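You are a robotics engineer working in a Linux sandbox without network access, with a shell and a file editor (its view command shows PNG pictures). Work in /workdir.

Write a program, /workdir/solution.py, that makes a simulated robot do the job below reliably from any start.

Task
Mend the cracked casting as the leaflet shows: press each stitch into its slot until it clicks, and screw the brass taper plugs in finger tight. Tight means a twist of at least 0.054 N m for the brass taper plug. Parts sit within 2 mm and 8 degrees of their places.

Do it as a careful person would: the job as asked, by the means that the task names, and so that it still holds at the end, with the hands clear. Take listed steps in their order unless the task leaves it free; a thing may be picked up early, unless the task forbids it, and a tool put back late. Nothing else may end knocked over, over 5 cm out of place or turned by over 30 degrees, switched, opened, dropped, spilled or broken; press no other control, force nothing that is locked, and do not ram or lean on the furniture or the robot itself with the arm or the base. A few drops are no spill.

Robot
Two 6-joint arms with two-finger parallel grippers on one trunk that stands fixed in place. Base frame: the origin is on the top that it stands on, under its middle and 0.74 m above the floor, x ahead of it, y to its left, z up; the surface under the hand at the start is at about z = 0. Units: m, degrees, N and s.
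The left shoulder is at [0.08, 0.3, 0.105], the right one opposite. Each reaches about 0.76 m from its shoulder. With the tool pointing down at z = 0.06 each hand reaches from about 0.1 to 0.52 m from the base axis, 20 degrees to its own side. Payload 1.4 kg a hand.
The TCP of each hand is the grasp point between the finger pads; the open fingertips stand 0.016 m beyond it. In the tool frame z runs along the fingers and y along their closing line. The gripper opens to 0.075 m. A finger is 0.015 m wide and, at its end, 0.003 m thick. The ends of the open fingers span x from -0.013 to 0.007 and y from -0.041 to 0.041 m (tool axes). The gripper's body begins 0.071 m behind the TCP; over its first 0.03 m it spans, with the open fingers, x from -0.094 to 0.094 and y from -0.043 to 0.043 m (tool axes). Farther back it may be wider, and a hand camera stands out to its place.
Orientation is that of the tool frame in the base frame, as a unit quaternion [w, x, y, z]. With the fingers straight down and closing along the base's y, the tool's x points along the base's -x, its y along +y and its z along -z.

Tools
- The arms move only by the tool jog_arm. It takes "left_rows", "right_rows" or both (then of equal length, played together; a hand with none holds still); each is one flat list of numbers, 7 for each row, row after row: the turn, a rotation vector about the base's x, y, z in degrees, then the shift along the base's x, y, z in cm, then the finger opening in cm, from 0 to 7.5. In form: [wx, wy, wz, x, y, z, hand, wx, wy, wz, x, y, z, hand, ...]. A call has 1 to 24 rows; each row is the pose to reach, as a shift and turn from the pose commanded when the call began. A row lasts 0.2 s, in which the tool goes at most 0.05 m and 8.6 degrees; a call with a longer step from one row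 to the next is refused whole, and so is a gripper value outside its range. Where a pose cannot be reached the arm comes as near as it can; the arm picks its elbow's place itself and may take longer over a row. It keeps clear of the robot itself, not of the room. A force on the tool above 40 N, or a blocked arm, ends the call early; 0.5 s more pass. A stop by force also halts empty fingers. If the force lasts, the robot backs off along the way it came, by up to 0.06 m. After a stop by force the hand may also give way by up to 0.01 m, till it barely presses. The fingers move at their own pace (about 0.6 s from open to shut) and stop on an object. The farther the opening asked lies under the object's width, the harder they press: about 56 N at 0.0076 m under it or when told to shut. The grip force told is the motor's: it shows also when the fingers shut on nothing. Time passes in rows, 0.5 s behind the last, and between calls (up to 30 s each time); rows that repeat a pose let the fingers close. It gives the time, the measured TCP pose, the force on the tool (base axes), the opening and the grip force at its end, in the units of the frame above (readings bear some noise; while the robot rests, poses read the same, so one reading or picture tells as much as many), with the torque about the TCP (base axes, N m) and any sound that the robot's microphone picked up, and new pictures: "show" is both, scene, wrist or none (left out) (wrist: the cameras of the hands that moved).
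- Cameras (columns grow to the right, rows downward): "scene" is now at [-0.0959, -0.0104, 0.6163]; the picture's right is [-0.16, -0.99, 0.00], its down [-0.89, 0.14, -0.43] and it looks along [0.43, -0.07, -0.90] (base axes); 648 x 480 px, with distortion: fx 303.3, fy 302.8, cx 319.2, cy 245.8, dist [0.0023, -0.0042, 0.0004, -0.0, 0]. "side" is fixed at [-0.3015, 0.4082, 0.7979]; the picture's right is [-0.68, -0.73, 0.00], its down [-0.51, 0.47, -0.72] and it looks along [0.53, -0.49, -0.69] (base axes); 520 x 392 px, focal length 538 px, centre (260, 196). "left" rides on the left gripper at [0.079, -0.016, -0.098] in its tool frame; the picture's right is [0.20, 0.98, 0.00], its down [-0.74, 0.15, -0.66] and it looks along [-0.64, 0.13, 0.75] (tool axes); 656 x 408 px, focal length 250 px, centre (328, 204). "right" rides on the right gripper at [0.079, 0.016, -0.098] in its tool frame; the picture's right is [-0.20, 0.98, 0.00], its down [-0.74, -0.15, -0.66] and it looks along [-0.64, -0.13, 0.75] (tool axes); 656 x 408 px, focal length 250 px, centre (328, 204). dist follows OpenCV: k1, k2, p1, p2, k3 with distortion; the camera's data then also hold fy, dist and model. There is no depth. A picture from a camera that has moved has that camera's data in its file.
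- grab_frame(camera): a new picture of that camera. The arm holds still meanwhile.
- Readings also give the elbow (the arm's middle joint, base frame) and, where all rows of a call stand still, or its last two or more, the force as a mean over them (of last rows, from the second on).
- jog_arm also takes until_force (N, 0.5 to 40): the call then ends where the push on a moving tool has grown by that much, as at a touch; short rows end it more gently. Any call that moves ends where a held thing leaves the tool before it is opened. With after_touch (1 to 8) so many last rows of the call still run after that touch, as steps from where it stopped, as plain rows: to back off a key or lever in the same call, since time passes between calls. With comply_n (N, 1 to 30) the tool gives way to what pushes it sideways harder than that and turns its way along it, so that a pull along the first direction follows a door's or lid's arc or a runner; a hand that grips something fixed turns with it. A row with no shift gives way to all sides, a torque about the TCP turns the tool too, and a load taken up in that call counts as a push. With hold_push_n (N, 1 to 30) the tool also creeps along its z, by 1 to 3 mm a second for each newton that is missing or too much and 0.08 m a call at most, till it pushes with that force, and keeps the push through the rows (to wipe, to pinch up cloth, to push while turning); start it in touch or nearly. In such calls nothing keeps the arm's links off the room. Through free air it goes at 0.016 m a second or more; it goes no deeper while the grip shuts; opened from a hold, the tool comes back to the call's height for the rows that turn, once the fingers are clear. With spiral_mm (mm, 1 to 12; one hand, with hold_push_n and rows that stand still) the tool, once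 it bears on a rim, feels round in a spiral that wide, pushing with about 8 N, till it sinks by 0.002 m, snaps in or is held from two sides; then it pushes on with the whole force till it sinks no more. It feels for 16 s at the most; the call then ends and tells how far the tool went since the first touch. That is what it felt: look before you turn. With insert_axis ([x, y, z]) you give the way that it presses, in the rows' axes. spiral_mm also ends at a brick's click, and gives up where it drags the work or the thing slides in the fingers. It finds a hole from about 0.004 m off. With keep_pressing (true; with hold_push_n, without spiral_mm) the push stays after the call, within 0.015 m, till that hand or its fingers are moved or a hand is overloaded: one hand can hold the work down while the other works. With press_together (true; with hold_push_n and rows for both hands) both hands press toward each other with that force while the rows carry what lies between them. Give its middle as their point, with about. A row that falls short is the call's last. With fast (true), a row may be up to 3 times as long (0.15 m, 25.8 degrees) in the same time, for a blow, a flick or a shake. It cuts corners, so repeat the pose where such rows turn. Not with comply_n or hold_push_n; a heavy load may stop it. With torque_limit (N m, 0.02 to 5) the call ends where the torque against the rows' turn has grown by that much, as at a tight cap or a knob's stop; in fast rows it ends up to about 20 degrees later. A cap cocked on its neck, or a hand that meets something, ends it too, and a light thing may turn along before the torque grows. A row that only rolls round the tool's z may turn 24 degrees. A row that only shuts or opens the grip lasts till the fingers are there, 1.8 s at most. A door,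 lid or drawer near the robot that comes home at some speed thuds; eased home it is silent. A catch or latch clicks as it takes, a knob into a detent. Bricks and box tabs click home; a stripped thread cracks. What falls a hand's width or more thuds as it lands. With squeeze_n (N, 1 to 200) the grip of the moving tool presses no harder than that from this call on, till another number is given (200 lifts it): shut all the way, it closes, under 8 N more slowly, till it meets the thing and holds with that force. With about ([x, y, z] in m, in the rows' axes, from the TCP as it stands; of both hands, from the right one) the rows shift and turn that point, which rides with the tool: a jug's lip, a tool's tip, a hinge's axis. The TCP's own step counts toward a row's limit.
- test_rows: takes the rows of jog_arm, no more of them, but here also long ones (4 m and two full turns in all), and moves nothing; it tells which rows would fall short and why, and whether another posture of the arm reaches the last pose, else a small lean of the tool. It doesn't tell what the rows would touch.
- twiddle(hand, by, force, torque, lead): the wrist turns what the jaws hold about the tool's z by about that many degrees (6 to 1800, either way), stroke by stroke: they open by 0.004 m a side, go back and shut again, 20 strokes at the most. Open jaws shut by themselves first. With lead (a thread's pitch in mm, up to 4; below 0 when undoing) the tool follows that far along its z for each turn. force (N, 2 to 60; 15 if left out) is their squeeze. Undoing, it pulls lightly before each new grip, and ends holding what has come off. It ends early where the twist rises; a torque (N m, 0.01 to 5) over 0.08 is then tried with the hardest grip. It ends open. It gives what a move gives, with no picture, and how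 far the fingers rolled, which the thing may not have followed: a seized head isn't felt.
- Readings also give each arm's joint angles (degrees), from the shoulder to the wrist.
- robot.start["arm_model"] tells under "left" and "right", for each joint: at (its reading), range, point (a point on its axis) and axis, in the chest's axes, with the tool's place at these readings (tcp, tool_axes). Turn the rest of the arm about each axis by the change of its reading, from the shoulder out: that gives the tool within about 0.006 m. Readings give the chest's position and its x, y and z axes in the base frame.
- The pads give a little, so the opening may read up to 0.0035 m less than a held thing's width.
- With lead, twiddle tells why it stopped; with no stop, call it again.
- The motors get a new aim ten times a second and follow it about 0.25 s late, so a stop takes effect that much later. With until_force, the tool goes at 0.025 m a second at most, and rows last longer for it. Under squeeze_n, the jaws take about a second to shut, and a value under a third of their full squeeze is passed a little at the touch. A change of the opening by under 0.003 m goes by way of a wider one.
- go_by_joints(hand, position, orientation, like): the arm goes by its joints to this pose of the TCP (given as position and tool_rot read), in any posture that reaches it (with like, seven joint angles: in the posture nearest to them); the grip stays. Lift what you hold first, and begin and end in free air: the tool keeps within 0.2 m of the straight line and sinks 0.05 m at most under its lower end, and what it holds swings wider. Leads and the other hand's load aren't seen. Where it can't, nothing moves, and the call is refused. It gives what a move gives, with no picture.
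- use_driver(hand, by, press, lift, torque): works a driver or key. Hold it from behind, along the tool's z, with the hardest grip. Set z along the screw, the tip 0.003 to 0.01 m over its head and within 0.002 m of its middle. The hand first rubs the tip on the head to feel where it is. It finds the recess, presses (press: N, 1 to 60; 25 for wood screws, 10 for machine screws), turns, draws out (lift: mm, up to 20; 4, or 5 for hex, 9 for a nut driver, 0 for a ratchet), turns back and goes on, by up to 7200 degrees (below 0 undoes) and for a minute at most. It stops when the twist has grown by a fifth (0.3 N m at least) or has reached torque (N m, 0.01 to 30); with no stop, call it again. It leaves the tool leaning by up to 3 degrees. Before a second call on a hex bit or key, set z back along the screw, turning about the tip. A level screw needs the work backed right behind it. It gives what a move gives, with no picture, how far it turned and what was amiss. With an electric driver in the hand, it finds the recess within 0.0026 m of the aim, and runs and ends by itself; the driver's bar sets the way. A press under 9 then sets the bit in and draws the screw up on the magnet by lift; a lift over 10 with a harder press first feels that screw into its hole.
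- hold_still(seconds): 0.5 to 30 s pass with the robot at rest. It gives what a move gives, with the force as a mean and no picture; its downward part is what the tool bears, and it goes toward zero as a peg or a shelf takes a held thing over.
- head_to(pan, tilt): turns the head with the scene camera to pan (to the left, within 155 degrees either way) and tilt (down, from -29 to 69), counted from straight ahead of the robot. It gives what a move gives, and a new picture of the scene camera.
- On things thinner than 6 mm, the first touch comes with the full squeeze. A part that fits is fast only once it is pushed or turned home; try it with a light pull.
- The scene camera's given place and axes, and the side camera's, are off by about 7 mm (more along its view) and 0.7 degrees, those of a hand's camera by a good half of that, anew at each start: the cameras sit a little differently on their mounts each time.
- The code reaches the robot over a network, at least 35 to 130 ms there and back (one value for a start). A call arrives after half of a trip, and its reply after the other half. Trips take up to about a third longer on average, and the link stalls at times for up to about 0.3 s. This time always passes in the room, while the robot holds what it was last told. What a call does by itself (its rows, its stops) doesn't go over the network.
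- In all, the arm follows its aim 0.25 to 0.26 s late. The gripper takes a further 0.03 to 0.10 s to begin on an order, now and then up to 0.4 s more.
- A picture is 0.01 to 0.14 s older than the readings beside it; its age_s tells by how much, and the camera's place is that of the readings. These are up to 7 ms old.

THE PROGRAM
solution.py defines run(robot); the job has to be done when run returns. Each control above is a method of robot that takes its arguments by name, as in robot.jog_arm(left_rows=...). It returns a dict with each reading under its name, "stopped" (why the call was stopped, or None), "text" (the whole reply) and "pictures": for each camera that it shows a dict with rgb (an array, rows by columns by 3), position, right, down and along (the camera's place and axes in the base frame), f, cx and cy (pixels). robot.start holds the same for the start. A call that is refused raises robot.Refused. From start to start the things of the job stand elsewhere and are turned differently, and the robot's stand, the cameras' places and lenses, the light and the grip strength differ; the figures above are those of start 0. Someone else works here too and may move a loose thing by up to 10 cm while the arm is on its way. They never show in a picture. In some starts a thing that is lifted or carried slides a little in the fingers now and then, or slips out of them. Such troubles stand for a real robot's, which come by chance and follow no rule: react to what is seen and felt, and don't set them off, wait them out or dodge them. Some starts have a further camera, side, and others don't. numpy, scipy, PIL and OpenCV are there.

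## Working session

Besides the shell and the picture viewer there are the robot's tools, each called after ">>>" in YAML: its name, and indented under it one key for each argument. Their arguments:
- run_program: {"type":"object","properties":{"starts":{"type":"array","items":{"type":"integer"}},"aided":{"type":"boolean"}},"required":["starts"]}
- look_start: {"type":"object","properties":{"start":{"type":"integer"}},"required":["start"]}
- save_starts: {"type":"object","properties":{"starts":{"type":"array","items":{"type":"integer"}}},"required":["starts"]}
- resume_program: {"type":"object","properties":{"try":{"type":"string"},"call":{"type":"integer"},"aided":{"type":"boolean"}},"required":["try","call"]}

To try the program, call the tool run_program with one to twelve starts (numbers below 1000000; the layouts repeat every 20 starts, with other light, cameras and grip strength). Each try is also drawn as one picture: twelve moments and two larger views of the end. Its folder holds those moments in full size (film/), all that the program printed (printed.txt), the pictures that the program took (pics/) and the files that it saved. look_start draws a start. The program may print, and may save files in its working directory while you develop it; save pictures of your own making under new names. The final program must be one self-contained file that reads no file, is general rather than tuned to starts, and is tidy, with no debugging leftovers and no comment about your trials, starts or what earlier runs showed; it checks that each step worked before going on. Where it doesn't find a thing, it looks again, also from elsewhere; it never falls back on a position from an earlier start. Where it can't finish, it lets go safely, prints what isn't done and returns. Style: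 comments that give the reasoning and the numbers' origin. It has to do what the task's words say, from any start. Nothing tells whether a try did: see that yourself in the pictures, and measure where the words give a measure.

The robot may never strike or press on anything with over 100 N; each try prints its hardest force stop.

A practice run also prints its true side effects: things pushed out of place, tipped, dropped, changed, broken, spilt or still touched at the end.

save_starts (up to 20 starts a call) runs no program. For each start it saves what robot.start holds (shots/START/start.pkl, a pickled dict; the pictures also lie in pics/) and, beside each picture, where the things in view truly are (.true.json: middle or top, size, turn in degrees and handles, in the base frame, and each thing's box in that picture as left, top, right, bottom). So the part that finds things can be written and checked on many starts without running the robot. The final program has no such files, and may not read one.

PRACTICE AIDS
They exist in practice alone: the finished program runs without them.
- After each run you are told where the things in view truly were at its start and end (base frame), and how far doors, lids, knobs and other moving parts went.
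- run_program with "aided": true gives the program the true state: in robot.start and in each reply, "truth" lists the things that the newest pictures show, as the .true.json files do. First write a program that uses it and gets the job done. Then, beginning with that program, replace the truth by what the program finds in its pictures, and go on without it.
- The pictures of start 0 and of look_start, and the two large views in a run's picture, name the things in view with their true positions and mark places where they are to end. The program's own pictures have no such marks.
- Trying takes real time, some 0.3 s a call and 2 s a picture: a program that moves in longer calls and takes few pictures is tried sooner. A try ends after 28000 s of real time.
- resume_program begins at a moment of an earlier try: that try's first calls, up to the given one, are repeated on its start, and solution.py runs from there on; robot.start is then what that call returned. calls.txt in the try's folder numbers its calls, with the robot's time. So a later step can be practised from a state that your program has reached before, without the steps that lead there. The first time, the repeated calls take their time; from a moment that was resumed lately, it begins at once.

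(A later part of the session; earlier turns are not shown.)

```bash
cd /workdir && cat src/l_job.py
```

```text
# ---------------------------------------------------------------- the job

TWIST = 0.15  # N m: well above the 0.054 asked for, and below the 0.28 at which the pads roll over the hex
FINGER_TIGHT = 25  # N of squeeze
PULL = 18  # N: a part that does not come out of the casting with this is stuck


class Job(Cell):

    # ---- finding parts

    def survey(self, near=None):
        """Look around until the whole kit is accounted for; the first time, map the bench as well.

        What may be a part, but is in doubt, is looked at from other sides.
        """
        bench, views, focus = self.bench, [], [] if near is None else [(near, 0.12)]
        known = bench.parts
        for view in self.look_around(focus):
            views.append(view)
            if len(views) >= (12 if near is None else 4) and len(views) % 4 == 0:
                if near is None:
                    bench.blocks, bench.bare = find_blocks(views), find_bare_spots(views)
                bench.parts = [part for part in known if part.place is not None or not gone(bench, part, views)]
                found, least = find_parts(bench, views), SURE if len(views) < 24 else FOUND
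                bench.parts += [part for part in found if part.score >= least]
                focus[:] = [(part.middle(), 0.03) for part in found if part.score < least]
                note("survey", len(views), [(p.kind, round(p.score, 2), p.middle() / MM) for p in found])  # DEV
                if len(bench.parts) == len(PLACES) or len(views) >= 36:
                    return

    def look_at(self, hand, part):
        """A view that is blind to whatever could be taken for this part: brass and yellow look alike."""
        view = hand.look()
        self.sight_casting(hand, view)
        kinds = ("plug", "short") if part.kind == "plug" else (part.kind,)
        return view.behind([corners(other.box()) for other in self.bench.parts
                            if other is not part and other.kind in kinds])

    def refind(self, hand, part):
        """From just above a part, its exact pose; None if it lies elsewhere or otherwise than was thought."""
        bench, whole, frames = self.bench, self.look_at(hand, part), look_alikes(part.kind, part.frame)
        if part.kind == "plug":  # from afar, its ends may have been confused
            frames.append(part.frame @ about(Z_AXIS * PLUG_LENGTH / 2, rot_y(np.pi)))
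        shapes, found = shapes_of(bench, part.kind, part.frame), []
        view = whole.behind([corners(box) for box in bench.low() if support(bench, part.middle()) == 0
                             and unblocked(points_on(shapes[-1], part.frame), whole.camera[:3, 3], [box]).mean() < 0.9])
        for frame in frames:
            start = max((slide(view, shape, frame, 12) for shape in shapes), key=lambda found: found[0])[1]
            fit = fit_pose([(view, shape) for shape in shapes], frame, resting_sigma(bench, part, 8, 1.5), start=start)
            score = max(slide(view, shape, fit.frame, 1)[0] for shape in shapes)
            found.append((score + 0.04 * (frame is frames[0]), fit.frame))
        score, frame = max(found, key=lambda found: found[0])
        note("refind", part.kind, ["%.2f" % f[0] for f in found], offset(frame, part.frame) / spread(1, 1), true_of(frame, part))  # DEV
        if score < FOUND:
            bench.missed.append(copy.copy(part))
            raise Trouble(f"the {part.kind} part is not where it was")
        same = (np.abs(offset(frame, part.frame)) < spread(7, (12, 12, 45))).all()
        # An error in height is the hand's, for the part rests on something. A block beside the part
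        # is taken from the same picture, so that the gap between them is right.
        part.frame = raised(frame, part.middle()[2] - part_box(part.kind, frame).frame[2, 3])
        bench.blocks = [fit_block([whole], block, 2) if distances(corners(part.box()), [block]).min() < 20 * MM else block
                        for block in bench.blocks]
        return frame if same else None

    def watch(self, hand, standing=False):
        """Look at the casting and at the held part, and return the part's pose.

        One picture tells well whether the part has slid in the fingers, but leaves its distance
        vague by a millimetre or two. That is made good while it is `standing` on the casting.
        """
        held, view = hand.held, self.look_at(hand, hand.held.part)
        if hand.gap < 4 * MM:
            raise Trouble("the part has slipped out")
        kind, tool, seen = held.part.kind, hand.where(), find_in_fingers(hand, view)
        frame, shape = tool @ held.frame, part_shape(kind)
        if seen is not None:
            seen = turned_like(kind, tool @ seen, frame)
            ends = [view.project(carry(either, ends_of(kind))) for either in (seen, frame)]
            note("   moved px", norm(ends[0] - ends[1], axis=1), offset(seen, frame) / spread(1, 1))  # DEV
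            if norm(ends[0] - ends[1], axis=1).max() > 2:  # px, or about 1 mm
                held, frame = held._replace(sure=False), seen
        if standing:
            ray = part_box(kind, frame).frame[:3, 3] - view.camera[:3, 3]
            held, frame = held._replace(sure=True), shifted(frame, ray * (CASTING_TOP - frame[2, 3]) / ray[2])
            sigma = spread((3, 3, 0.1), 0.5 + 0.5 * held.move.grasp.closing ** 2 + Z_AXIS * free_yaw(kind))
            fit = fit_pose([(view, shape)], frame, sigma, (3, 2, 2), slide(view, shape, frame, 8)[1])
            frame = turned_like(kind, fit.frame, frame) if fit.matched > 0.4 * fit.in_sight else frame
            note("   standing", fit.matched, fit.in_sight, offset(frame, tool @ held.frame) / spread(1, 1))  # DEV
        hand.held = held._replace(frame=inv(tool) @ frame)
        note("watch", pv(DOWN4 @ hand.held.frame), held.sure, true_of(frame, held.part))  # DEV
        return frame

    # ---- taking and setting down

    def approach(self, move):
        """Go to just above a part and look at it; the tool's pose on it, or None if the move no longer fits."""
        part, hand, grasp, ease = move.part, move.hand, move.grasp, move.ease
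        self.travel(hand, raised(pick_pose(part.frame, grasp, ease), HOVER))
        hand.grip(opening_for(grasp, ease) or 26 * MM)
        seen, barely = self.refind(hand, part), ease._replace(margin=min(ease.margin, 2 * MM) - 1 * MM, bend=0)
        if seen is None or not Planner(self.bench, self.hands, part, None).can_pick(hand, part.frame, grasp, barely):
            return None
        tool = pick_pose(seen, grasp, ease)
        self.bench.failed.append((hand.name, tool))  # until it has worked
        if move.way == "drag":
            hand.grip(0)
        hand.settle(raised(tool, HOVER - 8 * MM))
        return tool

    def pick(self, move):
        """Grasp a part and lift it; False if it has to be planned for anew."""
        part, hand, grasp, tool = move.part, move.hand, move.grasp, self.approach(move)
        if tool is None:
            return False
        if hand.touch(raised(tool, -6 * MM * grasp.low)):
            if not grasp.low or hand.goal[2, 3] > tool[2, 3] + 4 * MM:
                return self.withdraw(move, "the fingers met something on the way down")
            tool = raised(hand.goal, 1.2 * MM)
        hand.settle(tool)
        hand.grip(0, squeeze_n=200)
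        note("gripped", hand.gap / MM, true_of(part.frame, part))  # DEV
        if not grasp.width - 4.5 * MM < hand.gap < grasp.width + 3 * MM:
            return self.withdraw(move, "the fingers did not close on the part")
        # The fingers centre the part and turn it square to them, but leave it where it is along their width.
        frame = inv(grasp.tool)
        frame[[0, 2], 3] = (inv(hand.where()) @ tool @ frame)[[0, 2], 3]
        hand.held = Held(part, move, frame, False)
        lifted = shifted(hand.goal, part.frame[:3, :3] @ up_axis(part.frame) * HOVER)
        if support(self.bench, part.middle()) <= BLOCK_HEIGHT:
            hand.line(lifted, 6 * MM)
        elif hand.push(lifted, PULL):
            return self.withdraw(move, "the part is stuck in the casting")
        self.bench.failed.pop()
        return True

    def withdraw(self, move, why):
        print(f"At a {move.part.kind} part, {why}; trying another way.")
        note("WITHDRAW", why, offset(move.hand.where(), move.part.frame @ move.grasp.tool) / spread(1, 1))  # DEV
        self.release(move.hand, opening_for(move.grasp, move.ease))
        move.hand.rise(HOVER)
        return False

    def drag(self, move):
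        """Press the shut fingertips on a part with about 7 N, draw or roll it aside, and see where it went."""
        part, hand, tool = move.part, move.hand, self.approach(move)
        if tool is not None:
            if hand.touch(raised(tool, -5 * MM)):
                shift = (move.target - part.frame)[:3, 3] * [1, 1, 0]
                hand.line(raised(hand.goal, -3 * MM), 2 * MM)
                hand.line(shifted(hand.goal, shift), 2 * MM)
                part.frame = shifted(part.frame, shift / 2)
            hand.rise(HOVER)
            hand.grip(26 * MM)
            self.refind(hand, part)

    def put_down(self, hand, target):
        held = hand.held
        self.travel(hand, raised(target @ inv(held.frame), HOVER))
        self.watch(hand)
        tool = target @ inv(hand.held.frame)
        hand.settle(raised(tool, 14 * MM))
        if not hand.touch(raised(tool, -12 * MM)) or hand.goal[2, 3] > tool[2, 3] + 10 * MM:
            raise Trouble("the table was not where it should be")
        held.part.frame = at_rest(held.part.kind, hand.where() @ hand.held.frame)
        note("put down", offset(hand.where(), tool) / spread(1, 1), true_of(held.part.frame, held.part))  # DEV
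        self.release(hand, opening_for(held.move.grasp, ROOMY))
        hand.rise(HOVER)

    def release(self, hand, opening):
        hand.held = None
        hand.grip(opening)

    # ---- putting a part into its place

    def land(self, hand, frame, depth):
        """Lower the held part from 9 mm above a pose until it touches, or until it is so deep below it."""
        tool = frame @ inv(hand.held.frame)
        hand.settle(raised(tool, 9 * MM))
        return hand.touch(raised(tool, -depth))

    def insert(self, hand, target):
        """Enter the held part, after a trial landing beside its place.

        A slot or hole takes it only within about 1 mm. The arm is off by more than that, but by
        much the same each time: so each landing is aimed to make up for the misses before it.
        """
        kind, level = hand.held.part.kind, np.array([1, 1, 0, 0, 0, hand.held.part.kind != "plug"])
        trial = beside(self.bench, kind, target)
        self.travel(hand, raised(trial @ inv(hand.held.frame), HOVER))
        self.watch(hand)
        for count in range(14):
            if not hand.held.sure:  # at first, and whenever the part has slid in the fingers
                if not self.land(hand, trial, 12 * MM):
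                    raise Trouble("the casting was not where it should be")
                lead = offset(trial, self.watch(hand, standing=True)) * level
                hand.rise(6 * MM)
            # After three misses the pictures may be off too, so spiral outwards, to 2 mm at the last.
            wanted = shifted(target, rot_z(2.4 * count)[:, 0] * 0.6 * MM * np.sqrt(max(count - 2, 0)))
            tips = carry(target @ inv(hand.held.frame), TIP_CORNERS)[:, 2].min() - CASTING_TOP
            self.land(hand, nudged(wanted, lead), min(ENTERED + 1 * MM, tips - 1 * MM))
            frame = self.watch(hand)
            depth = max(CASTING_TOP - frame[2, 3], 0)
            note("LANDED", count, "lead", lead / spread(1, 1), "at", offset(frame, target) / spread(1, 1), "tips", tips / MM)  # DEV
            entered = depth > (THREAD_BEGINS / 2 if kind == "plug" else 2.5 * MM)
            if entered and norm((frame - target)[:2, 3]) < 2.5 * MM:
                return
            lead += 0.7 * offset(wanted, frame) * level
            hand.rise(depth + 6 * MM)
        raise Trouble("the part does not go in")

    def press(self, hand, index, heard):
        """Let go of a stitch that has entered, and press on its middle until it clicks."""
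        part, rotation = hand.held.part, hand.goal[:3, :3]
        self.release(hand, 19 * MM)
        part.frame, part.place = place_frame(self.bench, index, CASTING_TOP - SLOT_DEPTH), index
        tool = pose(carry(part.frame, Z_AXIS * STITCH_HEIGHT) - lowest_tip(rotation), rotation)
        hand.rise(18 * MM)
        hand.grip(0)
        self.sight_casting(hand, hand.look())
        for force in (14, 24, 34):
            hand.settle(raised(tool, 6 * MM))
            hand.push(raised(tool, -15 * MM), force)
            note("pressed", force, offset(hand.where(), tool) / spread(1, 1))  # DEV
            if any("snap" in sound or "click" in sound for sound in hand.sounds[heard:]):
                hand.rise(HOVER)
                return
        raise Trouble("the stitch did not click")

    def twist(self, hand, hole, start, end):
        """Turn the hand about the hole from one yaw to another, following the thread; returns the yaw reached.

        Until the thread has caught, the hand also aims 1.5 mm lower, which presses with about 4 N.
        """
        push = 1.5 * MM * (hole[2, 3] > CASTING_TOP - THREAD_BEGINS - THREAD_PITCH)
        tools = [raised(about(hole[:3, 3], rot_z(turn)) @ hand.goal, THREAD_PITCH * turn / (2 * np.pi) - push)
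                 for turn in np.linspace(0, end - start, int(abs(end - start) / (6.5 * DEG)) + 2)]
        hand.goal = tools[-1]
        if hand.jog([hand.aim_at(tool) for tool in tools[1:]], per_call=24, torque_limit=TWIST):
            return end
        if "torque" not in str(hand.reply["stopped"]):
            raise Trouble("the hand was held up")
        half = len(tools) // 2
        return start + (end - start) * half / (len(tools) - 1) + difference(hand.goal, tools[half])[1][2]

    def swing(self, hand, plug, start, end):
        """Turn the open hand about a plug's head from one yaw to another."""
        tools = [plug_grasp(plug.frame, yaw) for yaw in np.linspace(start, end, int(abs(end - start) / (20 * DEG)) + 2)]
        hand.goal = tools[-1]
        if not hand.jog([hand.aim_at(tool) for tool in tools], fast=True):
            raise Trouble("the hand was held up")

    def plug_foot(self, hand, plug):
        """The height of the foot of a plug that stands in its hole between the open fingers, if it is seen."""
        view, hole = self.look_at(hand, plug), raised(plug.frame, -plug.frame[2, 3])
        frames = [hole @ pose(Z_AXIS * z * MM, rot_z(yaw * DEG)) for z in range(12, 25) for yaw in (0, 20, 40)]
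        scores = [slide(view, shapes_of(self.bench, "plug", frame)[0], frame, 0)[0] for frame in frames]
        frame = frames[np.argmax(scores)]
        fit = fit_pose([(view, shapes_of(self.bench, "plug", frame)[0])], frame, spread((0.3, 0.3, 2), (0.3, 0.3, 15)))
        note("foot", "%.2f" % max(scores), frame[2, 3] / MM, fit.frame[2, 3] / MM, fit.matched, fit.in_sight, true_of(fit.frame, plug))  # DEV
        return fit.frame[2, 3] if max(scores) > FOUND else None

    def screw(self, hand, index):
        """Screw a plug that has entered home; it is tight when the twist has twice stopped a stroke at full depth."""
        plug, foot, binds = hand.held.part, CASTING_TOP - THREAD_BEGINS, 0
        first, last, facing = Planner(self.bench, self.hands, plug, index).stroke(hand)
        yaw = facing
        for stroke in range(round(11 * 2 * np.pi / (first - last))):
            at = self.twist(hand, place_frame(self.bench, index, foot), yaw, last)
            note("stroke", stroke, (yaw - at) / DEG, foot / MM, hand.reply[hand.name + "_moment"])  # DEV
            stopped, yaw, foot = at != last, at, foot - THREAD_PITCH * (yaw - at) / (2 * np.pi)
            self.release(hand, 22 * MM)
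            hand.anchor()
            plug.frame, plug.place = place_frame(self.bench, index, foot), index
            if stopped or stroke % 4 == 0:
                self.swing(hand, plug, yaw, facing)
                foot, at = self.plug_foot(hand, plug) or foot, facing
            foot = max(foot, SEATED_FOOT - 1 * MM)
            plug.frame, down = place_frame(self.bench, index, foot), foot < SEATED_FOOT + 2 * MM
            binds += stopped and down
            if binds == 2:
                hand.rise(HOVER)
                return
            # Going back by whole sixths of a turn keeps the pads on the flats of the hex. Against
            # a tight plug they have twisted past the flats, by about 8 degrees.
            yaw += 8 * DEG * (stopped or binds > 0)
            yaw += 60 * DEG * np.floor((first - yaw + 1 * DEG) / (60 * DEG))
            self.swing(hand, plug, at, yaw)
            hand.settle(hand.goal)
            hand.grip(0, squeeze_n=FINGER_TIGHT)
            if hand.gap < 8 * MM:
                raise Trouble("the plug does not stand in its hole")
        raise Trouble("the plug does not come tight")

    # ---- the whole

    def choose(self, index):
        """What lies on the casting goes first, then a part for this place, else what frees such a part."""
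        bench, wanted = self.bench, self.bench.loose(PLACES[index][0])
        in_the_way = [part for part in bench.loose() if support(bench, part.middle()) > BLOCK_HEIGHT]
        neighbours = [part for part in bench.loose() if any(
            other is not part and distances(corners(part.box()), [other.box()]).min() < 35 * MM for other in wanted)]
        return (move_aside(bench, self.hands, in_the_way) or next_move(bench, self.hands, index)
                or move_aside(bench, self.hands, neighbours + wanted) or drag_free(bench, self.hands, wanted))

    def fill(self, index):
        kind, fresh_starts = PLACES[index][0], 0
        for _ in range(20):
            move = self.choose(index)
            if move is None:
                if fresh_starts == 2:
                    raise Trouble(f"no {kind} part was found that a hand can take")
                fresh_starts += 1
                self.start_afresh(kind)
                continue
            note("MOVE", index, move.part.kind, move.hand.name, move.way, move.ease.slack / MM, vec(move.part.frame @ move.grasp.tool), vec(move.target @ move.grasp.tool))  # DEV
            try:
                if move.way == "drag":
                    self.drag(move)
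                elif move.way == "set down" and self.pick(move):
                    self.put_down(move.hand, move.target)
                elif move.way == "insert" and self.pick(move):
                    heard = len(move.hand.sounds)
                    self.insert(move.hand, move.target)
                    return self.screw(move.hand, index) if kind == "plug" else self.press(move.hand, index, heard)
            except (Trouble, self.robot.Refused) as trouble:
                print(f"Place {index + 1}: {trouble}; trying again.")
                note("TROUBLE", trouble)  # DEV
                self.let_go()
                self.bench.parts.remove(move.part)
                self.survey(near=move.hand.where()[:3, 3])
        raise Trouble("twenty moves were not enough")

    def start_afresh(self, kind):
        """Forget all that is known of the loose parts of a kind, and what has failed, and look for them anew."""
        bench, wanted = self.bench, self.bench.loose(kind)
        bench.parts, bench.failed, bench.missed = [part for part in bench.parts if part not in wanted], [], []
        self.survey(near=wanted[0].middle() if wanted else bench.casting[:3, 3])
        self.park()

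    def let_go(self):
        """Get the working hand free and empty; what it holds goes to a free spot, or else straight down."""
        hand = self.working
        if hand is None:
            return
        hand.goal = hand.where()
        height = next((height for height in (HOVER, HOVER / 2) if hand.reaches(raised(hand.goal, height), 0)), 0)
        with suppress(Trouble):
            if hand.held and hand.gap > 4 * MM and not hand.push(raised(hand.goal, height), PULL):
                with suppress(Trouble):
                    return self.put_down(hand, spot_for(self.bench, hand))
                hand.touch(raised(hand.goal, -hand.goal[2, 3]))
        self.release(hand, min(max(hand.gap + 8 * MM, 19 * MM), WIDE_OPEN))
        with suppress(Trouble):
            hand.rise(height)


def free_yaw(kind):
    """By how many degrees a part may be turned about its own z between the pads."""
    return 12 if kind == "plug" else 1


def turned_like(kind, frame, other):
    """A round hole takes a plug any way round, so it keeps the turn about its axis that it was given."""
    return frame @ pose(rotation=rot_z(heading(other[:3, 0] @ frame[:3, :3]))) if kind == "plug" else frame


def ends_of(kind):
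    return grid([0], [0], [0, PLUG_LENGTH]) if kind == "plug" else lobe_centres(kind, STITCH_HEIGHT)[[0, -1]]


def find_in_fingers(hand, view):
    """The held part's pose in the tool frame, or None if the camera can't make it out.

    Between flat pads it can only slide, and turn about the closing line.
    """
    kind, closing, flip = hand.held.part.kind, hand.held.move.grasp.closing, pose(rotation=DOWN)
    view, shape, last = copy.copy(view), part_shape(kind), flip @ hand.held.frame
    view.camera = flip @ hand.mount
    if not shape.faces(view, last):
        return None
    pad, sigma = carry(flip, PAD), spread((6, 1, 6), 1 + 8 * closing ** 2 + Z_AXIS * free_yaw(kind))
    for turns, span in (([0], 8), (range(-30, 31, 6), 24)):
        frames = [about(pad, rot_y(turn * DEG)) @ frame for frame in look_alikes(kind, last) for turn in turns]
        tries = [(*slide(view, shape, frame, span), frame) for frame in frames]
        _, start, frame = max(tries, key=lambda found: found[0] - 0.2 * norm(offset(found[1], last) / spread(60, 200)))
        fit = fit_pose([(view, shape)], frame, sigma, (4, 3, 2, 2), start)
        note("   in fingers", "%.2f" % _, fit.matched, fit.in_sight)  # DEV
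        if fit.matched > max(0.55 * fit.in_sight, 9):
            return flip @ fit.frame
    return None


def gone(bench, part, views):
    """Whether views that should show a part do not."""
    sights = sights_of(bench, part, views, 8)
    return len(sights) >= 2 and max(score for score, _, _ in sights) < FOUND


def run(robot):
    job, done = Job(robot), 0
    try:
        job.find_big_things()
        job.hands = [hand for hand in job.hands if job.calibrate(hand)]
        if not job.hands:
            raise Trouble("neither hand's camera found the casting")
        job.survey()
        while done < len(PLACES):
            job.fill(done)
            done += 1
    except Exception as trouble:  # whatever has gone wrong, the hands must still be taken clear
        import traceback; traceback.print_exc()  # DEV
        print(f"Stopped: {trouble}.")
    try:
        if done < len(PLACES):
            job.let_go()
        job.park()
    except (Trouble, robot.Refused) as trouble:
        print(f"The hand could not be taken clear: {trouble}.")
    left = [f"{kind} (place {k + 1})" for k, (kind, _) in enumerate(PLACES) if k >= done]
    print("Not done: " + ", ".join(left) if left else "All five stitches clicked home, and all five plugs are tight.")
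```

```bash
cd /workdir && cat src/f_hand.py src/g_bench.py src/d_things.py
```

```text
# ---------------------------------------------------------------- moving a hand

# How far a joint's aim must lead it before friction lets it arrive.
FRICTION_LEAD = np.array([0.07, 0.1, 0.12, 0.5, 0.5, 0.6]) * DEG
TOUCH = 7  # N: just above what the joints' friction feigns on a slow descent
PARKED = np.array([-80, -10, 105, 70, 90, 0]) * DEG  # turned outwards, clear of the work and of the other arm
HOVER = 28 * MM  # a hand arrives and leaves this far above where it works


class Trouble(Exception):
    """A step did not work out; the hand is still where the step left it."""


def nearest_pillar(points):
    """The level way from these points to the nearest of the head's mast and the arms' two bases."""
    ways = (np.array([np.zeros(3), arm_base(1), arm_base(-1)])[:, None] - points).reshape(-1, 3) * [1, 1, 0]
    return ways[np.argmin(norm(ways, axis=1))]


def in_steps(joints, goal, step):
    count = int(np.abs(goal - joints).max() / step) + 1
    return list(np.linspace(joints, goal, count + 1)[1:])


class Hand:
    """One arm. Its poses, such as its last `goal`, are true ones; `aim` and `read` are the motors'."""

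    def __init__(self, robot, name):
        self.robot, self.name, self.side = robot, name, 1 if name == "left" else -1
        self.model, self.mount = ArmModel(self.side), camera_as_drawn(self.side)
        self.sounds, self.adrift, self.held = [], True, None
        self.take(robot.start)
        self.aim, self.goal, self.opening = self.read, self.where(), WIDE_OPEN

    def take(self, reply):
        self.reply = reply
        w, x, y, z = reply[self.name + "_tool_rot"]
        self.read = pose(reply[self.name + "_position"], Rotation.from_quat([x, y, z, w]).as_matrix())
        self.gap = reply[self.name + "_finger_gap"]
        self.joints = solve_joints(self.read, self.side)
        self.model.moved_to(self.joints)
        self.sounds.append(str(reply.get("heard")))
        return reply

    def where(self):
        return self.model.tool(self.joints)

    def reaches(self, tool, margin):
        return room_to_limits(self.model.readings_for(tool), margin) > 0

    def rows(self, aims):
        """The robot's rows for these aims; their turns run on past half a circle without a jump."""
        rows, last = [], np.zeros(3)
        for aim in aims:
            shift, turn = difference(aim, self.aim)
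            last = min(turn, turn * (1 - 2 * np.pi / max(norm(turn), 1e-9)), key=lambda way: norm(way - last))
            rows += [*last / DEG, *shift * 100, self.opening * 100]
        return {self.name + "_rows": [float(value) for value in rows]}

    def near_body(self, path):
        body = np.concatenate([carry(links(joints, self.side)[0], BODY_POINTS) for joints in path])
        return norm(nearest_pillar(body)) < 0.12

    def refused(self, path):
        """The indices of those joint readings that the robot says it would fall short of."""
        text = self.robot.test_rows(**self.rows([links(joints, self.side)[0] for joints in path]))["text"]
        return {int(row) - 1 for row in re.findall(r"\d+", text.split("(")[0])}

    def may_pass(self, path):
        """Whether the robot's guard against meeting itself lets the arm go along a path."""
        path = path[::-(len(path) // 22 + 1)][::-1]
        return not (self.near_body(path) and self.refused(path))

    def may_stand(self, tool):
        """Whether that guard allows a pose, even if it should turn out 4 mm nearer to the mast or a base."""
        inward = rot_z(heading(nearest_pillar(tool[:3, 3] - self.model.errors[:3])))[:, 0] * 4 * MM
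        poses = [self.model.readings_for(shifted(tool, inward + Z_AXIS * z)) for z in (HOVER, 0)]
        if any(joints is None for joints in poses) or not self.near_body(poses):
            return True
        via = np.r_[poses[0][0], PARKED[1:]]
        path = [*np.linspace(self.joints, via, 7)[1:], *np.linspace(via, poses[0], 6)[1:], poses[1]]
        return not self.refused(path) & {len(path) - 2, len(path) - 1}

    def jog(self, aims, per_call=22, show="none", **options):
        """Play these aims; False if the robot stopped or fell short."""
        for first in range(0, len(aims), per_call):
            chunk, last = aims[first:first + per_call], first + per_call >= len(aims)
            reply = self.take(self.robot.jog_arm(**self.rows(chunk), show=show if last else "none", **options))
            if reply["stopped"] or any("out of reach" in key for key in reply):
                self.aim, self.goal, self.adrift = self.read, self.where(), True
                return False
            self.aim = chunk[-1]
        return True

    def anchor(self):
        """After a stop the robot's command is known only roughly; in free air, set it anew."""
        if self.adrift:
            aim, reading = self.read, lambda key: self.reply[f"{self.name}_{key}"]
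            with suppress(self.robot.Refused):
                self.take(self.robot.go_by_joints(hand=self.name, position=reading("position"),
                                                  orientation=reading("tool_rot"), like=reading("joint angles")))
                self.aim, self.adrift = aim, False

    def readings_for(self, tool):
        joints = self.model.readings_for(tool)
        if room_to_limits(joints) < 0:
            raise Trouble("out of reach")
        return joints

    def aim_at(self, tool, extra=0.0):
        """An aim that leads each joint towards a pose by what its friction holds it back."""
        goal = self.readings_for(tool)
        error = goal - self.joints
        return links(goal + FRICTION_LEAD * np.tanh(error / (0.15 * DEG)) + extra * error, self.side)[0]

    def aims_to(self, tool, step):
        shift, turn = difference(tool, self.goal)
        count = int(max(norm(shift) / step, norm(turn) / (6 * DEG))) + 1
        start, self.goal = self.goal, tool
        return [self.aim_at(between(start, tool, k / count)) for k in range(1, count + 1)]

    def line(self, tool, step=10 * MM):
        if not self.jog(self.aims_to(tool, step)):
            raise Trouble("the hand was held up")

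    def rise(self, height, step=8 * MM):
        self.line(raised(self.goal, height), step)
        self.anchor()

    def follow(self, waypoints):
        """Go by the joints, in rows of up to 35 mm and 8 degrees, with a rest at each corner."""
        aims, joints = [self.aim], solve_joints(self.aim, self.side)
        for goal in waypoints:
            fine = [links(step, self.side)[0] for step in in_steps(joints, goal, 0.25 * DEG)]
            for aim in fine:
                shift, turn = difference(aim, aims[-1])
                if norm(shift) > 32 * MM or norm(turn) > 7 * DEG:
                    aims.append(aim)
            aims, joints = aims + [fine[-1]] * (1 + (len(fine) > 1)), goal
        self.goal = self.model.tool(joints)
        if not self.jog(aims[1:]):
            raise Trouble("the arm was held up")

    def settle(self, tool):
        """Come to within about a millimetre of a pose; the joints stick and slip by as much."""
        way = self.aims_to(tool, 10 * MM)[:-1]
        for extra in (0, 0.3):
            if not self.jog(way + [self.aim_at(tool, extra)] * 3):
                raise Trouble("the hand was held up")
            way = []
            if norm(difference(tool, self.where())[0]) < 0.7 * MM:
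                break
        note("   settled", np.concatenate(difference(tool, self.where())) / spread(1, 1), extra)  # DEV

    def push(self, tool, force):
        """Go slowly down towards a pose; True if the push grew by this force on the way."""
        path = [self.aim] + self.aims_to(tool, 2 * MM)
        if self.jog(path[1:], until_force=force):
            return False
        if not self.reply["stopped"]:
            raise Trouble("out of reach")
        # After a touch the command lies on the rows' line, as far along as the tool got.
        shares = np.linspace(0, 1, 11)
        self.aim = min((between(a, b, share) for a, b in zip(path, path[1:]) for share in shares),
                       key=lambda aim: abs(aim[2, 3] - self.read[2, 3]))
        self.goal = raised(tool, self.where()[2, 3] - tool[2, 3])
        return True

    def touch(self, tool):
        """True if something is met on the way down. Friction may feign that, but not twice at one height."""
        height = np.inf
        while self.push(tool, TOUCH):
            if height - self.goal[2, 3] < 1 * MM:
                return True
            height = self.goal[2, 3]
        return False

    def grip(self, opening, **options):
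        self.opening = opening
        self.jog([self.aim], **options)

    def picture(self):
        """The arm creeps for some tenths of a second, and pictures lag: so wait two rows."""
        self.jog([self.aim] * 2, show="wrist")
        return self.reply["pictures"][self.name]

    def look(self):
        """A view past the finger on the camera's side; the other one hides nothing that is between them."""
        return self.past_finger(View(self.picture(), self.where() @ self.mount), -self.side)

    def past_finger(self, view, sign):
        return view.behind([carry(self.where(), piece) for piece in finger_pieces(self.gap, sign)])

    def find_own_camera(self):
        """Learn how the camera sits on the hand, from the fingers at two openings."""
        camera, sights = self.where() @ camera_as_drawn(self.side), []
        for opening in (20 * MM, 60 * MM):
            self.grip(opening)
            sights.append((View(self.picture(), camera), FingerEdges(self.side, self.gap)))
        fit = fit_pose(sights, camera, spread(3, 0.4), (24, 16, 10, 6, 4, 3))
        self.mount = camera_as_drawn(self.side) @ inv(fit.frame) @ camera
        return fit.matched > 0.5 * fit.in_sight


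# ---------------------------------------------------------------- what is on the bench, and what may not touch

Box = namedtuple("Box", "frame half")


def box_between(frame, low, high):
    low, high = np.array(low), np.array(high)
    return Box(frame @ pose((low + high) / 2), (high - low) / 2)


BASE_PLATES = [box_between(pose(arm_base(side) * [1, 1, 0]), [-0.04, -0.105, 0], [0.04, 0.105, 0.02]) for side in (1, -1)]


def corners(box):
    return carry(box.frame, grid([-1, 1], [-1, 1], [-1, 1]) * box.half)


def distances(points, boxes):
    """How far each point lies outside the nearest box (below 0: inside)."""
    nearest = np.ones(len(points))
    for frame, half in boxes:
        beyond = np.abs((points - frame[:3, 3]) @ frame[:3, :3]) - half
        nearest = np.minimum(nearest, norm(beyond.clip(0), axis=1) + beyond.max(1).clip(None, 0))
    return nearest


def unblocked(points, eye, boxes):
    """For each point, whether the nearer half of its line of sight passes these boxes."""
    lines = points + np.linspace(0.03, 0.5, 20)[:, None, None] * (eye - points)
    return (distances(lines.reshape(-1, 3), boxes) > 0).reshape(20, -1).all(0)


def part_box(kind, frame):
    if kind == "plug":
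        return box_between(frame, [-7 * MM, -6.5 * MM, 0], [7 * MM, 6.5 * MM, PLUG_LENGTH])
    half = (LOBES[kind] - 1) / 2 * PITCH + STITCH_RADIUS
    return box_between(frame, [-half, -STITCH_RADIUS, 0], [half, STITCH_RADIUS, STITCH_HEIGHT])


class Part:
    """A stitch or a plug. Its place is the index into PLACES once it has been put there."""

    def __init__(self, kind, frame, score=0.0):
        self.kind, self.frame, self.score = kind, frame, score
        self.place = None

    def box(self):
        return part_box(self.kind, self.frame)

    def middle(self):
        return self.box().frame[:3, 3]


class Bench:
    """What is known of the bench. The world's frame is the one in which the casting was first seen."""

    def __init__(self, casting=None, tall=()):
        self.casting, self.tall, self.blocks, self.parts = casting, list(tall), [], []
        self.bare = np.zeros((0, 3))  # spots where a part may be set down
        self.failed = []  # grasps that did not work: the hand's name and the tool's pose
        self.missed = []  # parts that were not there when a hand came for them

    def low(self):
        if self.casting is None:
            return []
        return [box_between(self.casting, np.r_[-CASTING_HALF, -CASTING_TOP], np.r_[CASTING_HALF, 0])] + self.blocks

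    def loose(self, kind=None):
        return [part for part in self.parts if part.place is None and kind in (None, part.kind)]

    def placed(self):
        return [part for part in self.parts if part.place is not None]

    def boxes(self, without=None):
        return self.tall + self.low() + BASE_PLATES + [part.box() for part in self.parts if part is not without]

    def room(self, hand, joints, gap, boxes, brush=0.0):
        """The least distance from an arm to these boxes; below 0 also if it would touch the table."""
        tool = hand.model.tool(joints)
        fingers, body = (carry(tool, points) for points in hand_points(gap, brush))
        _, places, _ = links(hand.model.true_joints(joints, hand.model.errors), hand.side)
        arm = np.r_[np.linspace(places[2], places[3], 5), places[4:5]] + hand.model.errors[:3]
        if min(fingers[:, 2].min(), body[:, 2].min() - 2 * MM, arm[:, 2].min() - 45 * MM) < 1 * MM:
            return -1.0
        # The body's points lie 20 mm apart, so they count as balls; so do the forearm's.
        radii = np.r_[np.zeros(len(fingers)), np.full(len(body), 7 * MM), np.full(len(arm), 45 * MM)]
        near = [box for box in boxes if norm(box.frame[:2, 3] - tool[:2, 3]) < norm(box.half) + 0.2]
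        return (distances(np.r_[fingers, body, arm], near) - radii).min()


# ---------------------------------------------------------------- the things of the job

# Sizes are those of the kit, measured in close pictures. The casting's frame lies in the middle
# of its top, with x across the crack; slots and holes follow each other along it every 21 mm.
CASTING_TOP, CASTING_HALF = 24 * MM, np.array([70, 125]) * MM
PITCH, BORE_RADIUS, DISC_RADIUS = 10.5 * MM, 5.25 * MM, 3.66 * MM
STITCH_HEIGHT, STITCH_RADIUS, SLOT_DEPTH = 17 * MM, 5 * MM, 8 * MM
PLUG_LENGTH, THREAD_LENGTH, HEAD_LENGTH, HEAD_FLATS = 36 * MM, 10.5 * MM, 20 * MM, 12 * MM
THREAD_PITCH, THREAD_BEGINS = 1.5 * MM, 1.5 * MM  # a plug drops this deep into its hole
SEATED_FOOT = 13.5 * MM  # the height of its foot when the taper binds, six turns later
LOBES = {"long": 7, "medium": 5, "short": 3, "plug": 1}
KIT = {"long": 1, "medium": 2, "short": 2, "plug": 5}
COLOUR = {"long": "red", "medium": "blue", "short": "yellow", "plug": "brass"}

# The leaflet's order: the long stitch, both medium, both short, and then the five plugs.
PLACES = [(kind, np.array([x, y, 0]) * MM) for kind, x, y in (
    ("long", 4, 98.5), ("medium", 6, 56.5), ("medium", -6, 14.5), ("short", -5, -27.5), ("short", 8, -69.5),
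    ("plug", 8, 77.5), ("plug", 0, 35.5), ("plug", -9, -6.5), ("plug", 2, -48.5), ("plug", 11, -90.5))]


def lobe_centres(kind, height=0.0):
    return grid((np.arange(LOBES[kind]) - (LOBES[kind] - 1) / 2) * PITCH, [0], [height])


def look_alikes(kind, frame):
    """A row of lobes looks much the same when it is shifted by one of them, and a hex when it is turned."""
    if kind == "plug":
        return [frame] + [frame @ pose(rotation=rot_z(30 * DEG))] * int(abs(frame[2, 2]) > 0.9)
    return [frame @ pose(X_AXIS * lobes * PITCH) for lobes in (0, -1, 1)]


def mouths(places):
    """The rims of empty slots and holes; where lobes join, there is no rim."""
    centres, angles = [], []
    for kind, middle in places:
        for k, centre in enumerate(lobe_centres(kind) + middle):
            centres.append(centre)
            angles.append([60, 90, 120, 240, 270, 300] + [150, 180, 210] * (k == 0)
                          + [-30, 0, 30] * (k == LOBES[kind] - 1))
    return Outline("dark", centres, BORE_RADIUS, angles)


def steel_shape(kind):
    ends = lobe_centres(kind)[[0, -1]]
    return Solid("steel", [np.concatenate([circle(STITCH_RADIUS, z) + end for end in ends for z in (0, STITCH_HEIGHT)])])


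def part_shape(kind, origin=(0, 0, 0), sunk=0.0):
    """What pictures show of a part. Its frame lies in its foot, z up and x along a stitch."""
    if kind != "plug":
        centres = lobe_centres(kind, STITCH_HEIGHT) + origin
        return Outline(COLOUR[kind], centres, DISC_RADIUS, [range(0, 360, 30)] * len(centres))
    # A hex head, a thin neck and a tapered thread; chamfers take about 0.7 mm off each end.
    corner, neck = HEAD_FLATS / np.sqrt(3), PLUG_LENGTH - HEAD_LENGTH
    foot = np.clip(sunk, 0.6 * MM, THREAD_LENGTH - 0.1 * MM)
    bodies = [np.r_[circle(corner, PLUG_LENGTH - 0.9 * MM, 6), circle(corner, neck, 6)],
              np.r_[circle(3 * MM, neck), circle(3 * MM, THREAD_LENGTH)],
              np.r_[circle(3 * MM, 13 * MM), circle(5 * MM, THREAD_LENGTH), circle(4.3 * MM + foot / 15, foot)]]
    return Solid("brass", [body + origin for body in bodies], rim=5 * MM)
```

```bash
cd /workdir && cat src/k_cell.py src/i_find.py
```

```text
# ---------------------------------------------------------------- getting about and looking around

CRUISE = 62 * MM  # above a plug that stands on a block or on the casting

# A held part's pose in the tool frame; it is `sure` once the part has been seen standing on the casting.
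Held = namedtuple("Held", "part move frame sure")


class Cell:
    """Both arms and what they know of the bench. One arm works while the other is parked."""

    def __init__(self, robot):
        self.robot, self.bench = robot, Bench()
        self.hands, self.working = [Hand(robot, "right"), Hand(robot, "left")], None
        self.searches = 0

    def load(self, hand, joints):
        """Points on what the hand carries."""
        if hand.held is None:
            return np.zeros((0, 3))
        return corners(part_box(hand.held.part.kind, hand.model.tool(joints) @ hand.held.frame))

    def lowest(self, hand, joints):
        points = carry(hand.model.tool(joints), np.concatenate(hand_points(hand.gap)))
        return np.r_[points, self.load(hand, joints)][:, 2].min()

    def lifted(self, hand, joints, height):
        """Leaning the upper arm back lifts the hand, and never leaves the arm's reach."""
        while self.lowest(hand, joints) < height and joints[1] > -70 * DEG:
            joints = joints - np.eye(6)[1] * 1.5 * DEG
        return joints

    def route(self, hand, goal):
        """Up, across and down, at the least height that clears all; if need be by way of a roomy posture."""
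        start = solve_joints(hand.aim, hand.side)
        tall = self.bench.tall + [part.box() for part in self.bench.loose() if part.middle()[2] > 22 * MM
                                  and not (hand.held and hand.held.part is part)]

        def room(joints):
            return self.bench.room(hand, joints, hand.gap, tall)

        margin = min(12 * MM, room(start) - 2 * MM, room(goal) - 2 * MM)
        roomy = np.r_[(start[0] + goal[0]) / 2, PARKED[1:]]
        for middle, height in product(([], [roomy]), CRUISE + np.array([0, 20, 45, 75, 110]) * MM):
            corners_ = [self.lifted(hand, joints, height) for joints in [start, *middle, goal]]
            across = [step for a, b in zip(corners_, corners_[1:]) for step in in_steps(a, b, 3 * DEG)]
            path = in_steps(start, corners_[0], 3 * DEG) + across + in_steps(corners_[-1], goal, 3 * DEG)
            if (all(self.lowest(hand, joints) > CRUISE - 4 * MM for joints in across)
                    and all(room(joints) > margin for joints in path) and hand.may_pass(path)):
                return corners_ + [goal]
        raise Trouble("no free way")

    def park(self):
        if self.working:
            self.working.anchor()
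            self.working.follow(self.route(self.working, PARKED))
            self.working = None

    def travel(self, hand, tool):
        if self.working is not hand:
            self.park()
            self.working = hand
        hand.anchor()
        hand.follow(self.route(hand, hand.readings_for(tool)))

    def find_big_things(self):
        """Get the arms out of the way, and find the casting and the tall things with the head's camera."""
        for hand in self.hands:
            hand.anchor()
            hand.follow([hand.joints - np.eye(6)[1] * 10 * DEG, PARKED])
        casting = leaflet = None
        for pan, tilt in ((-15, 58), (0, 52), (-30, 52), (15, 62)):
            view = self.head_view(pan, tilt)
            casting = find_casting(view)
            leaflet = casting is not None and find_leaflet(view, casting)
            if leaflet:
                break
        if not leaflet:
            raise Trouble("the casting and its leaflet were not found")
        self.bench = Bench(casting, leaflet + find_tester(self.head_view(20, 58)))

    def head_view(self, pan, tilt):
        picture = self.robot.head_to(pan=pan, tilt=tilt)["pictures"]["scene"]
        return View(picture, camera_pose(picture))

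    def sight_casting(self, hand, view):
        """Correct the arm's model, and with it the view's camera, by where the casting appears."""
        bench, tool = self.bench, hand.where()
        placed = bench.placed()
        bodies = [corners(part.box()) for part in bench.parts if part.kind == "plug"
                  and not (hand.held and hand.held.part is part)]
        clear = hand.past_finger(view, hand.side).behind(bodies + [self.load(hand, hand.joints)])
        shift, turn = hand.model.uncertainty()
        if not placed and (shift > 4 * MM or turn > 1.2 * DEG):
            fit = search_mouths(clear, bench.casting, 60, range(-20, 21, 10), spread(30, 5))
        else:
            empty = [place for k, place in enumerate(PLACES) if k not in [part.place for part in placed]]
            shapes = [mouths(empty)] if empty else []
            shapes += [part_shape(part.kind, PLACES[part.place][1] - Z_AXIS * SLOT_DEPTH)
                       for part in placed if part.kind != "plug"]
            fit = fit_pose([(clear, shape) for shape in shapes], bench.casting, spread(10, 3), (8, 5, 3, 2, 2))
        seen = fit.matched > max(40, 0.5 * fit.in_sight)
        if seen:
            hand.model.learn(inv(tool) @ fit.frame, bench.casting, fit.weight)
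            view.camera = hand.where() @ hand.mount
        note("casting", hand.name, fit.matched, fit.in_sight, offset(hand.where(), tool) / spread(1, 1))  # DEV
        return seen

    def vantage(self, hand, tool):
        """Whether a pose is good for looking from: well within reach, and far from everything."""
        if not hand.reaches(tool, 6 * DEG):
            return False
        joints = hand.readings_for(tool)
        room = self.bench.room(hand, joints, hand.gap, self.bench.tall)
        return room > 15 * MM + hand.model.uncertainty()[0] and hand.may_stand(tool)

    def facing_casting(self, hand, turn, pitch, roll, aside):
        """A pose with the wrist so turned that shows most of the casting; a hand leans towards a far one."""
        centre, base = self.bench.casting[:3, 3] * [1, 1, 0], arm_base(hand.side) * [1, 1, 0]
        out, rims = heading(centre - base), carry(self.bench.casting, mouths(PLACES).points)
        across = rot_z(out)[:, 1]
        for lean, share in product(np.arange(0, 46, 15) * DEG, np.arange(0, 0.7, 0.05)):
            tool = pose(centre + (base - centre) * share + across * aside + Z_AXIS * 0.105,
                        rot(-across * lean) @ pointing_down(out + turn * DEG, pitch * DEG, roll * DEG))
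            if shown_by(hand, tool, rims, 0.36).mean() > 0.6 and self.vantage(hand, tool):
                return tool
        return None

    def calibrate(self, hand):
        """Learn an arm's errors by looking at the casting with the wrist turned in many ways."""
        sightings, camera_known = 0, False
        for way in ((0, 0, 0, 0), (40, -10, 8, 0.06), (90, 10, 0, 0.07), (-45, 0, -8, -0.05),
                    (-100, 15, 0, -0.04), (-20, 15, 6, 0.05), (20, -15, -6, -0.05)):
            tool = self.facing_casting(hand, *way)
            if tool is not None:
                self.travel(hand, tool)
                camera_known = camera_known or hand.find_own_camera()
                hand.grip(10 * MM)
                sightings += camera_known and self.sight_casting(hand, hand.look())
        return sightings >= 2

    def lookouts(self, spots):
        """Poses to look from, other ones in each search, and which spots each shows from which of six directions."""
        options, skew = [], self.searches * 13 % 35
        self.searches += 1
        for hand, azimuth, radius, turn in product(self.hands, range(-75, 91, 15), (0.22, 0.3, 0.38), range(-105, 106, 35)):
            out = -hand.side * azimuth * DEG
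            place = arm_base(hand.side) + rot_z(out)[:, 0] * radius
            tool = pose([*place[:2], 0.1], pointing_down(out + (turn + skew) * DEG, -10 * DEG))
            if 0.15 < place[0] and place[1] < 0.3 and hand.reaches(tool, 6 * DEG):
                direction = np.round(heading((carry(tool, hand.mount[:3, 3]) - spots).T) / (60 * DEG)) % 6
                options.append((hand, tool, shown_by(hand, tool, spots, 0.34)[:, None] & (direction[:, None] == np.arange(6))))
        return options

    def look_around(self, focus):
        """Yield views of the bench, each time the one that shows most of what has been seen least.

        The surroundings of the points in `focus`, each with its radius, count far more; the list may change.
        """
        spots = grid(np.arange(0.06, 0.56, 0.03), np.arange(-0.75, 0.42, 0.03), [0])
        likely = (np.abs(spots[:, 0] - 0.29) < 0.2) & (np.abs(spots[:, 1] + 0.18) < 0.5)
        wanted = np.ones((len(spots), 6)) * (0.05 + likely)[:, None]
        options = self.lookouts(spots)

        def worth(option):
            hand, tool, shown = option
            way = np.abs(hand.readings_for(tool) - hand.joints).max() if hand is self.working else 600 * DEG
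            return (wanted * shown).sum(1) @ stress / (1 + way / (400 * DEG))

        while options:
            stress = sum((np.exp(-(norm((spots - point)[:, :2], axis=1) / radius) ** 2) * 3 / radius ** 2
                          for point, radius in focus), np.ones(len(spots)))
            hand, tool, shown = options.pop(int(np.argmax([worth(option) for option in options])))
            if self.vantage(hand, tool):
                self.travel(hand, tool)
                view = hand.look()
                self.sight_casting(hand, view)
                wanted[shown.any(1)] *= 0.45
                wanted[shown] *= 0.2
                yield hand.past_finger(view, hand.side).behind([corners(box) for box in self.bench.tall])


def shown_by(hand, tool, points, farthest):
    """Which points are well within a hand's picture (656 x 408 px, focal length 250 px) and not hidden.

    The nearly shut fingers hide a wedge behind their front face, and their rail all that is wider.
    """
    local, points, eye = carry(inv(tool @ hand.mount), points), carry(inv(tool), points), hand.mount[:3, 3]
    front = eye + (points - eye) * (eye[0] - FINGER_FRONT) / np.maximum(eye[0] - points[:, :1], 1e-6)
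    back = FINGERTIP - front[:, 2]
    hidden = (back > -3 * MM) & (np.abs(front[:, 1]) < np.where(back > 75 * MM, 68 * MM, 12 * MM + 0.3 * back))
    return (np.abs(local[:, :2]) < local[:, 2:] * [1.15, 0.72]).all(1) & (norm(local, axis=1) < farthest) & ~hidden
# ---------------------------------------------------------------- finding the parts

# The heights at which a part's lowest point may rest over a block (in a drilled hole, in a groove,
# on top) and over the casting (in a hole or slot, on top).
RESTS_ON_BLOCK, RESTS_ON_CASTING = np.array([11, 16, 21]) * MM, np.array([13, 18, 24]) * MM

# Scores: a part in plain view has more than SURE, and things that merely look alike less than FOUND.
SURE, FOUND, SUSPECT = 0.62, 0.45, 0.3


def upright(frame):
    return frame[2, 2] > cos(25 * DEG)


def lies_flat(frame):
    return abs(frame[2, 2]) < 0.5


def support(bench, point):
    """The top of the casting or block under a point, or of the table."""
    under = [box for box in bench.low() if distances(np.r_[point[:2], 10 * MM][None], [box])[0] < 0]
    return max((2 * box.half[2] for box in under), default=0.0)


def shapes_of(bench, kind, frame):
    """An upright stitch is known by its discs; any other also by its bare steel."""
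    if kind == "plug":
        sunk = support(bench, frame[:3, 3]) - frame[2, 3] if upright(frame) else 0.0
        return [part_shape(kind, sunk=sunk)]
    return [part_shape(kind)] + [steel_shape(kind)] * (not upright(frame))


def points_on(shape, frame):
    return carry(frame, np.concatenate(shape.bodies)[::5])


def stances(kind, colour, along, toward):
    """The ways in which a part may lie to make a patch of this colour that is longest `along`."""
    turns = along + np.array([-14, 0, 14]) * DEG
    if kind == "plug":
        return ([rot_z(turn) @ rot_x(roll) for turn in (0, 30 * DEG) for roll in (0, np.pi)]
                + [rot_z(turn + flip) @ rot_x(np.pi / 2) for turn in turns for flip in (-np.pi / 2, np.pi / 2)])
    if colour == "steel":
        return ([rot_z(turn) @ rot_x(roll) for turn in turns for roll in (-np.pi / 2, np.pi / 2, np.pi)]
                + [rot_z(turn * DEG) @ rot_y(np.pi / 2) for turn in range(0, 360, 30)])
    return ([rot_z(along) @ rot_x(roll) for roll in (0, -np.pi / 2, np.pi / 2)]
            + [rot_z(toward + turn * DEG) @ rot_y(np.pi / 2) for turn in (-50, -25, 0, 25, 50)])


def guesses(bench, view, colour, kinds):
    """For each patch of a colour in a view, the few poses of parts that explain it best."""
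    kinds = [kind for kind in kinds if COLOUR[kind] == colour or colour == "steel" and kind != "plug"]
    if not kinds:
        return
    for pixels in blobs(view, colour, {"steel": 0, "brass": 2, "yellow": 5}.get(colour, 9), 150 if colour == "steel" else 25):
        flat, centre = view.on_plane(pixels, 10 * MM), pixels.mean(0)
        middle = flat.mean(0)
        spreads, axes = np.linalg.eigh(np.cov(flat[:, :2].T))
        if (norm(middle - view.camera[:3, 3]) > 0.45 or not 0.03 < middle[0] < 0.62 or middle[1] < -0.76
                or spreads[1] > (35 * MM) ** 2 or spreads[0] > (11 * MM) ** 2):
            continue
        top = max(support(bench, view.on_plane(centre, z * MM)) for z in (25, 35, 45))
        rests = [0.0, *(() if top == 0 else RESTS_ON_CASTING if top > BLOCK_HEIGHT else RESTS_ON_BLOCK)]
        found = []
        for kind, rest in product(kinds, rests):
            shape = steel_shape(kind) if colour == "steel" else part_shape(kind)
            for rotation in stances(kind, colour, heading(axes[:, 1]), heading(view.camera[:3, 3] - middle)):
                frame = pose(rotation=rotation)
                frame = raised(frame, rest - corners(part_box(kind, frame))[:, 2].min())
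                seen = carry(frame, np.concatenate(shape.bodies)).mean(0)
                frame = shifted(frame, view.on_plane(centre, seen[2]) - seen)
                under = support(bench, part_box(kind, frame).frame[:3, 3])
                if (rest > 0) == (under > 0) and (rest > under - 3 * MM or upright(frame)):
                    found.append((*slide(view, shape, frame, 4), kind, shape))
        found.sort(key=lambda guess: -guess[0])
        for score, frame, kind, shape in found[:4]:
            if score > max(0.35, found[0][0] - 0.15):
                yield Part(kind, fit_pose([(view, shape)], frame, lying_sigma(frame, 4, 0.3, 12, 0.3), (3, 2)).frame)


def lying_sigma(frame, shift, height, turn, tilt):
    """How well a resting part's pose is known: it may slide and turn about the vertical, but hardly more."""
    return spread((shift, shift, height), tilt + turn * frame[2, :3] ** 2)


def ribbed(view, kind, frame):
    """From 0 to 1: how plainly the side that faces the camera is striped once for each lobe."""
    eye = carry(inv(frame), view.camera[:3, 3])
    if abs(eye[1]) < 0.4 * norm(eye):  # seen this slantwise, the stripes can't be told
        return 0.85
    along = (np.arange(8 * LOBES[kind]) / 8 + (1 / 8 - LOBES[kind]) / 2) * PITCH
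    points = grid(along, [np.sign(eye[1]) * 4 * MM], np.array([5, 8.5, 12]) * MM).reshape(-1, 3, 3)
    level = sample(view.value, view.project(carry(frame, points))).mean(1)
    wave = abs(((level - level.mean()) * np.exp(2j * np.pi * along / PITCH)).mean()) * np.sqrt(2)
    return ramp(wave / (level.std() + 0.02), 0.35, 0.3)


def sights_of(bench, part, views, span):
    """Each view that should show a part, with the shape it shows and how well it does."""
    middle, sights = part.middle(), []
    for view, shape in product(views, shapes_of(bench, part.kind, part.frame)):
        eye, points = view.camera[:3, 3], points_on(shape, part.frame)
        if norm(eye - middle) > 0.45 or view.depth(middle) < 0.05 or not shape.faces(view, part.frame):
            continue
        if (view.shows(view.project(points)) & unblocked(points, eye, bench.low())).mean() > 0.7:
            score, frame = slide(view, shape, part.frame, span)
            if shape.colour == "steel":
                score *= ribbed(view, part.kind, frame)
            sights.append((score, view, shape))
    return sights


def agreement(part, sights):
    """The mean score without the worst quarter, for the shape that fits worse.

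    Few views are doubted, and so are a stitch whose discs no view has shown and a part on its head.
    """
    means, colours = [], {shape.colour for _, _, shape in sights}
    for colour in colours:
        scores = np.sort([score for score, _, shape in sights if shape.colour == colour])
        means.append(scores[len(scores) // 4:].mean())
    views = len({id(view) for _, view, _ in sights})
    doubt = 0.7 if colours == {"steel"} else 0.8 if part.frame[2, 2] < -0.9 else 1
    return min(means, default=0.0) * views / (views + 0.25) * doubt


def overlap(part, other):
    return min(distances(a.middle()[None], [b.box()])[0] for a, b in ((part, other), (other, part))) < 4 * MM


def find_parts(bench, views):
    """The parts, besides the known ones, on which the views agree; each hides its pixels from those after it."""
    parts = []

    def lacking(kind):
        return KIT[kind] > sum(part.kind == kind for part in parts + bench.parts)

    def ruled_out(part):
        return (any(overlap(part, other) for other in parts + bench.parts)
                or sum(overlap(part, other) for other in bench.missed) > 1)

    views = [view.behind([corners(box) for box in BASE_PLATES + [part.box() for part in bench.parts]]) for view in views]
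    for least, colours in ((SURE, [*COLOUR.values()]), (SUSPECT, [*COLOUR.values(), "steel"])):
        kinds = [kind for kind in KIT if lacking(kind)]
        found = [part for view, colour in product(views, colours) for part in guesses(bench, view, colour, kinds)]
        for part in found:
            part.score = agreement(part, sights_of(bench, part, views, 3))
        for part in sorted(found, key=lambda part: -part.score):
            if part.score < least or not lacking(part.kind) or ruled_out(part):
                continue
            alikes = [Part(part.kind, frame, part.score) for frame in look_alikes(part.kind, part.frame)]
            part, sights = max(((alike, sights_of(bench, alike, views, 3)) for alike in alikes),
                               key=lambda pair: agreement(*pair))
            part.score = agreement(part, sights)
            if part.score > least:
                good = [(view, shape) for score, view, shape in sights if score > 0.5 * part.score]
                part.frame = fit_pose(good, part.frame, resting_sigma(bench, part, 5, 0.15), (4, 3, 2)).frame
                parts.append(part)
                views = [view.behind([corners(part.box())]) for view in views]
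    return parts


def resting_sigma(bench, part, shift, height):
    """A plug that stands in a hole may lean; all else lies flat."""
    in_hole = part.kind == "plug" and support(bench, part.frame[:3, 3]) > part.frame[2, 3] + 1 * MM
    return lying_sigma(part.frame, shift, height, 12, 8 if in_hole else 0.6)
```

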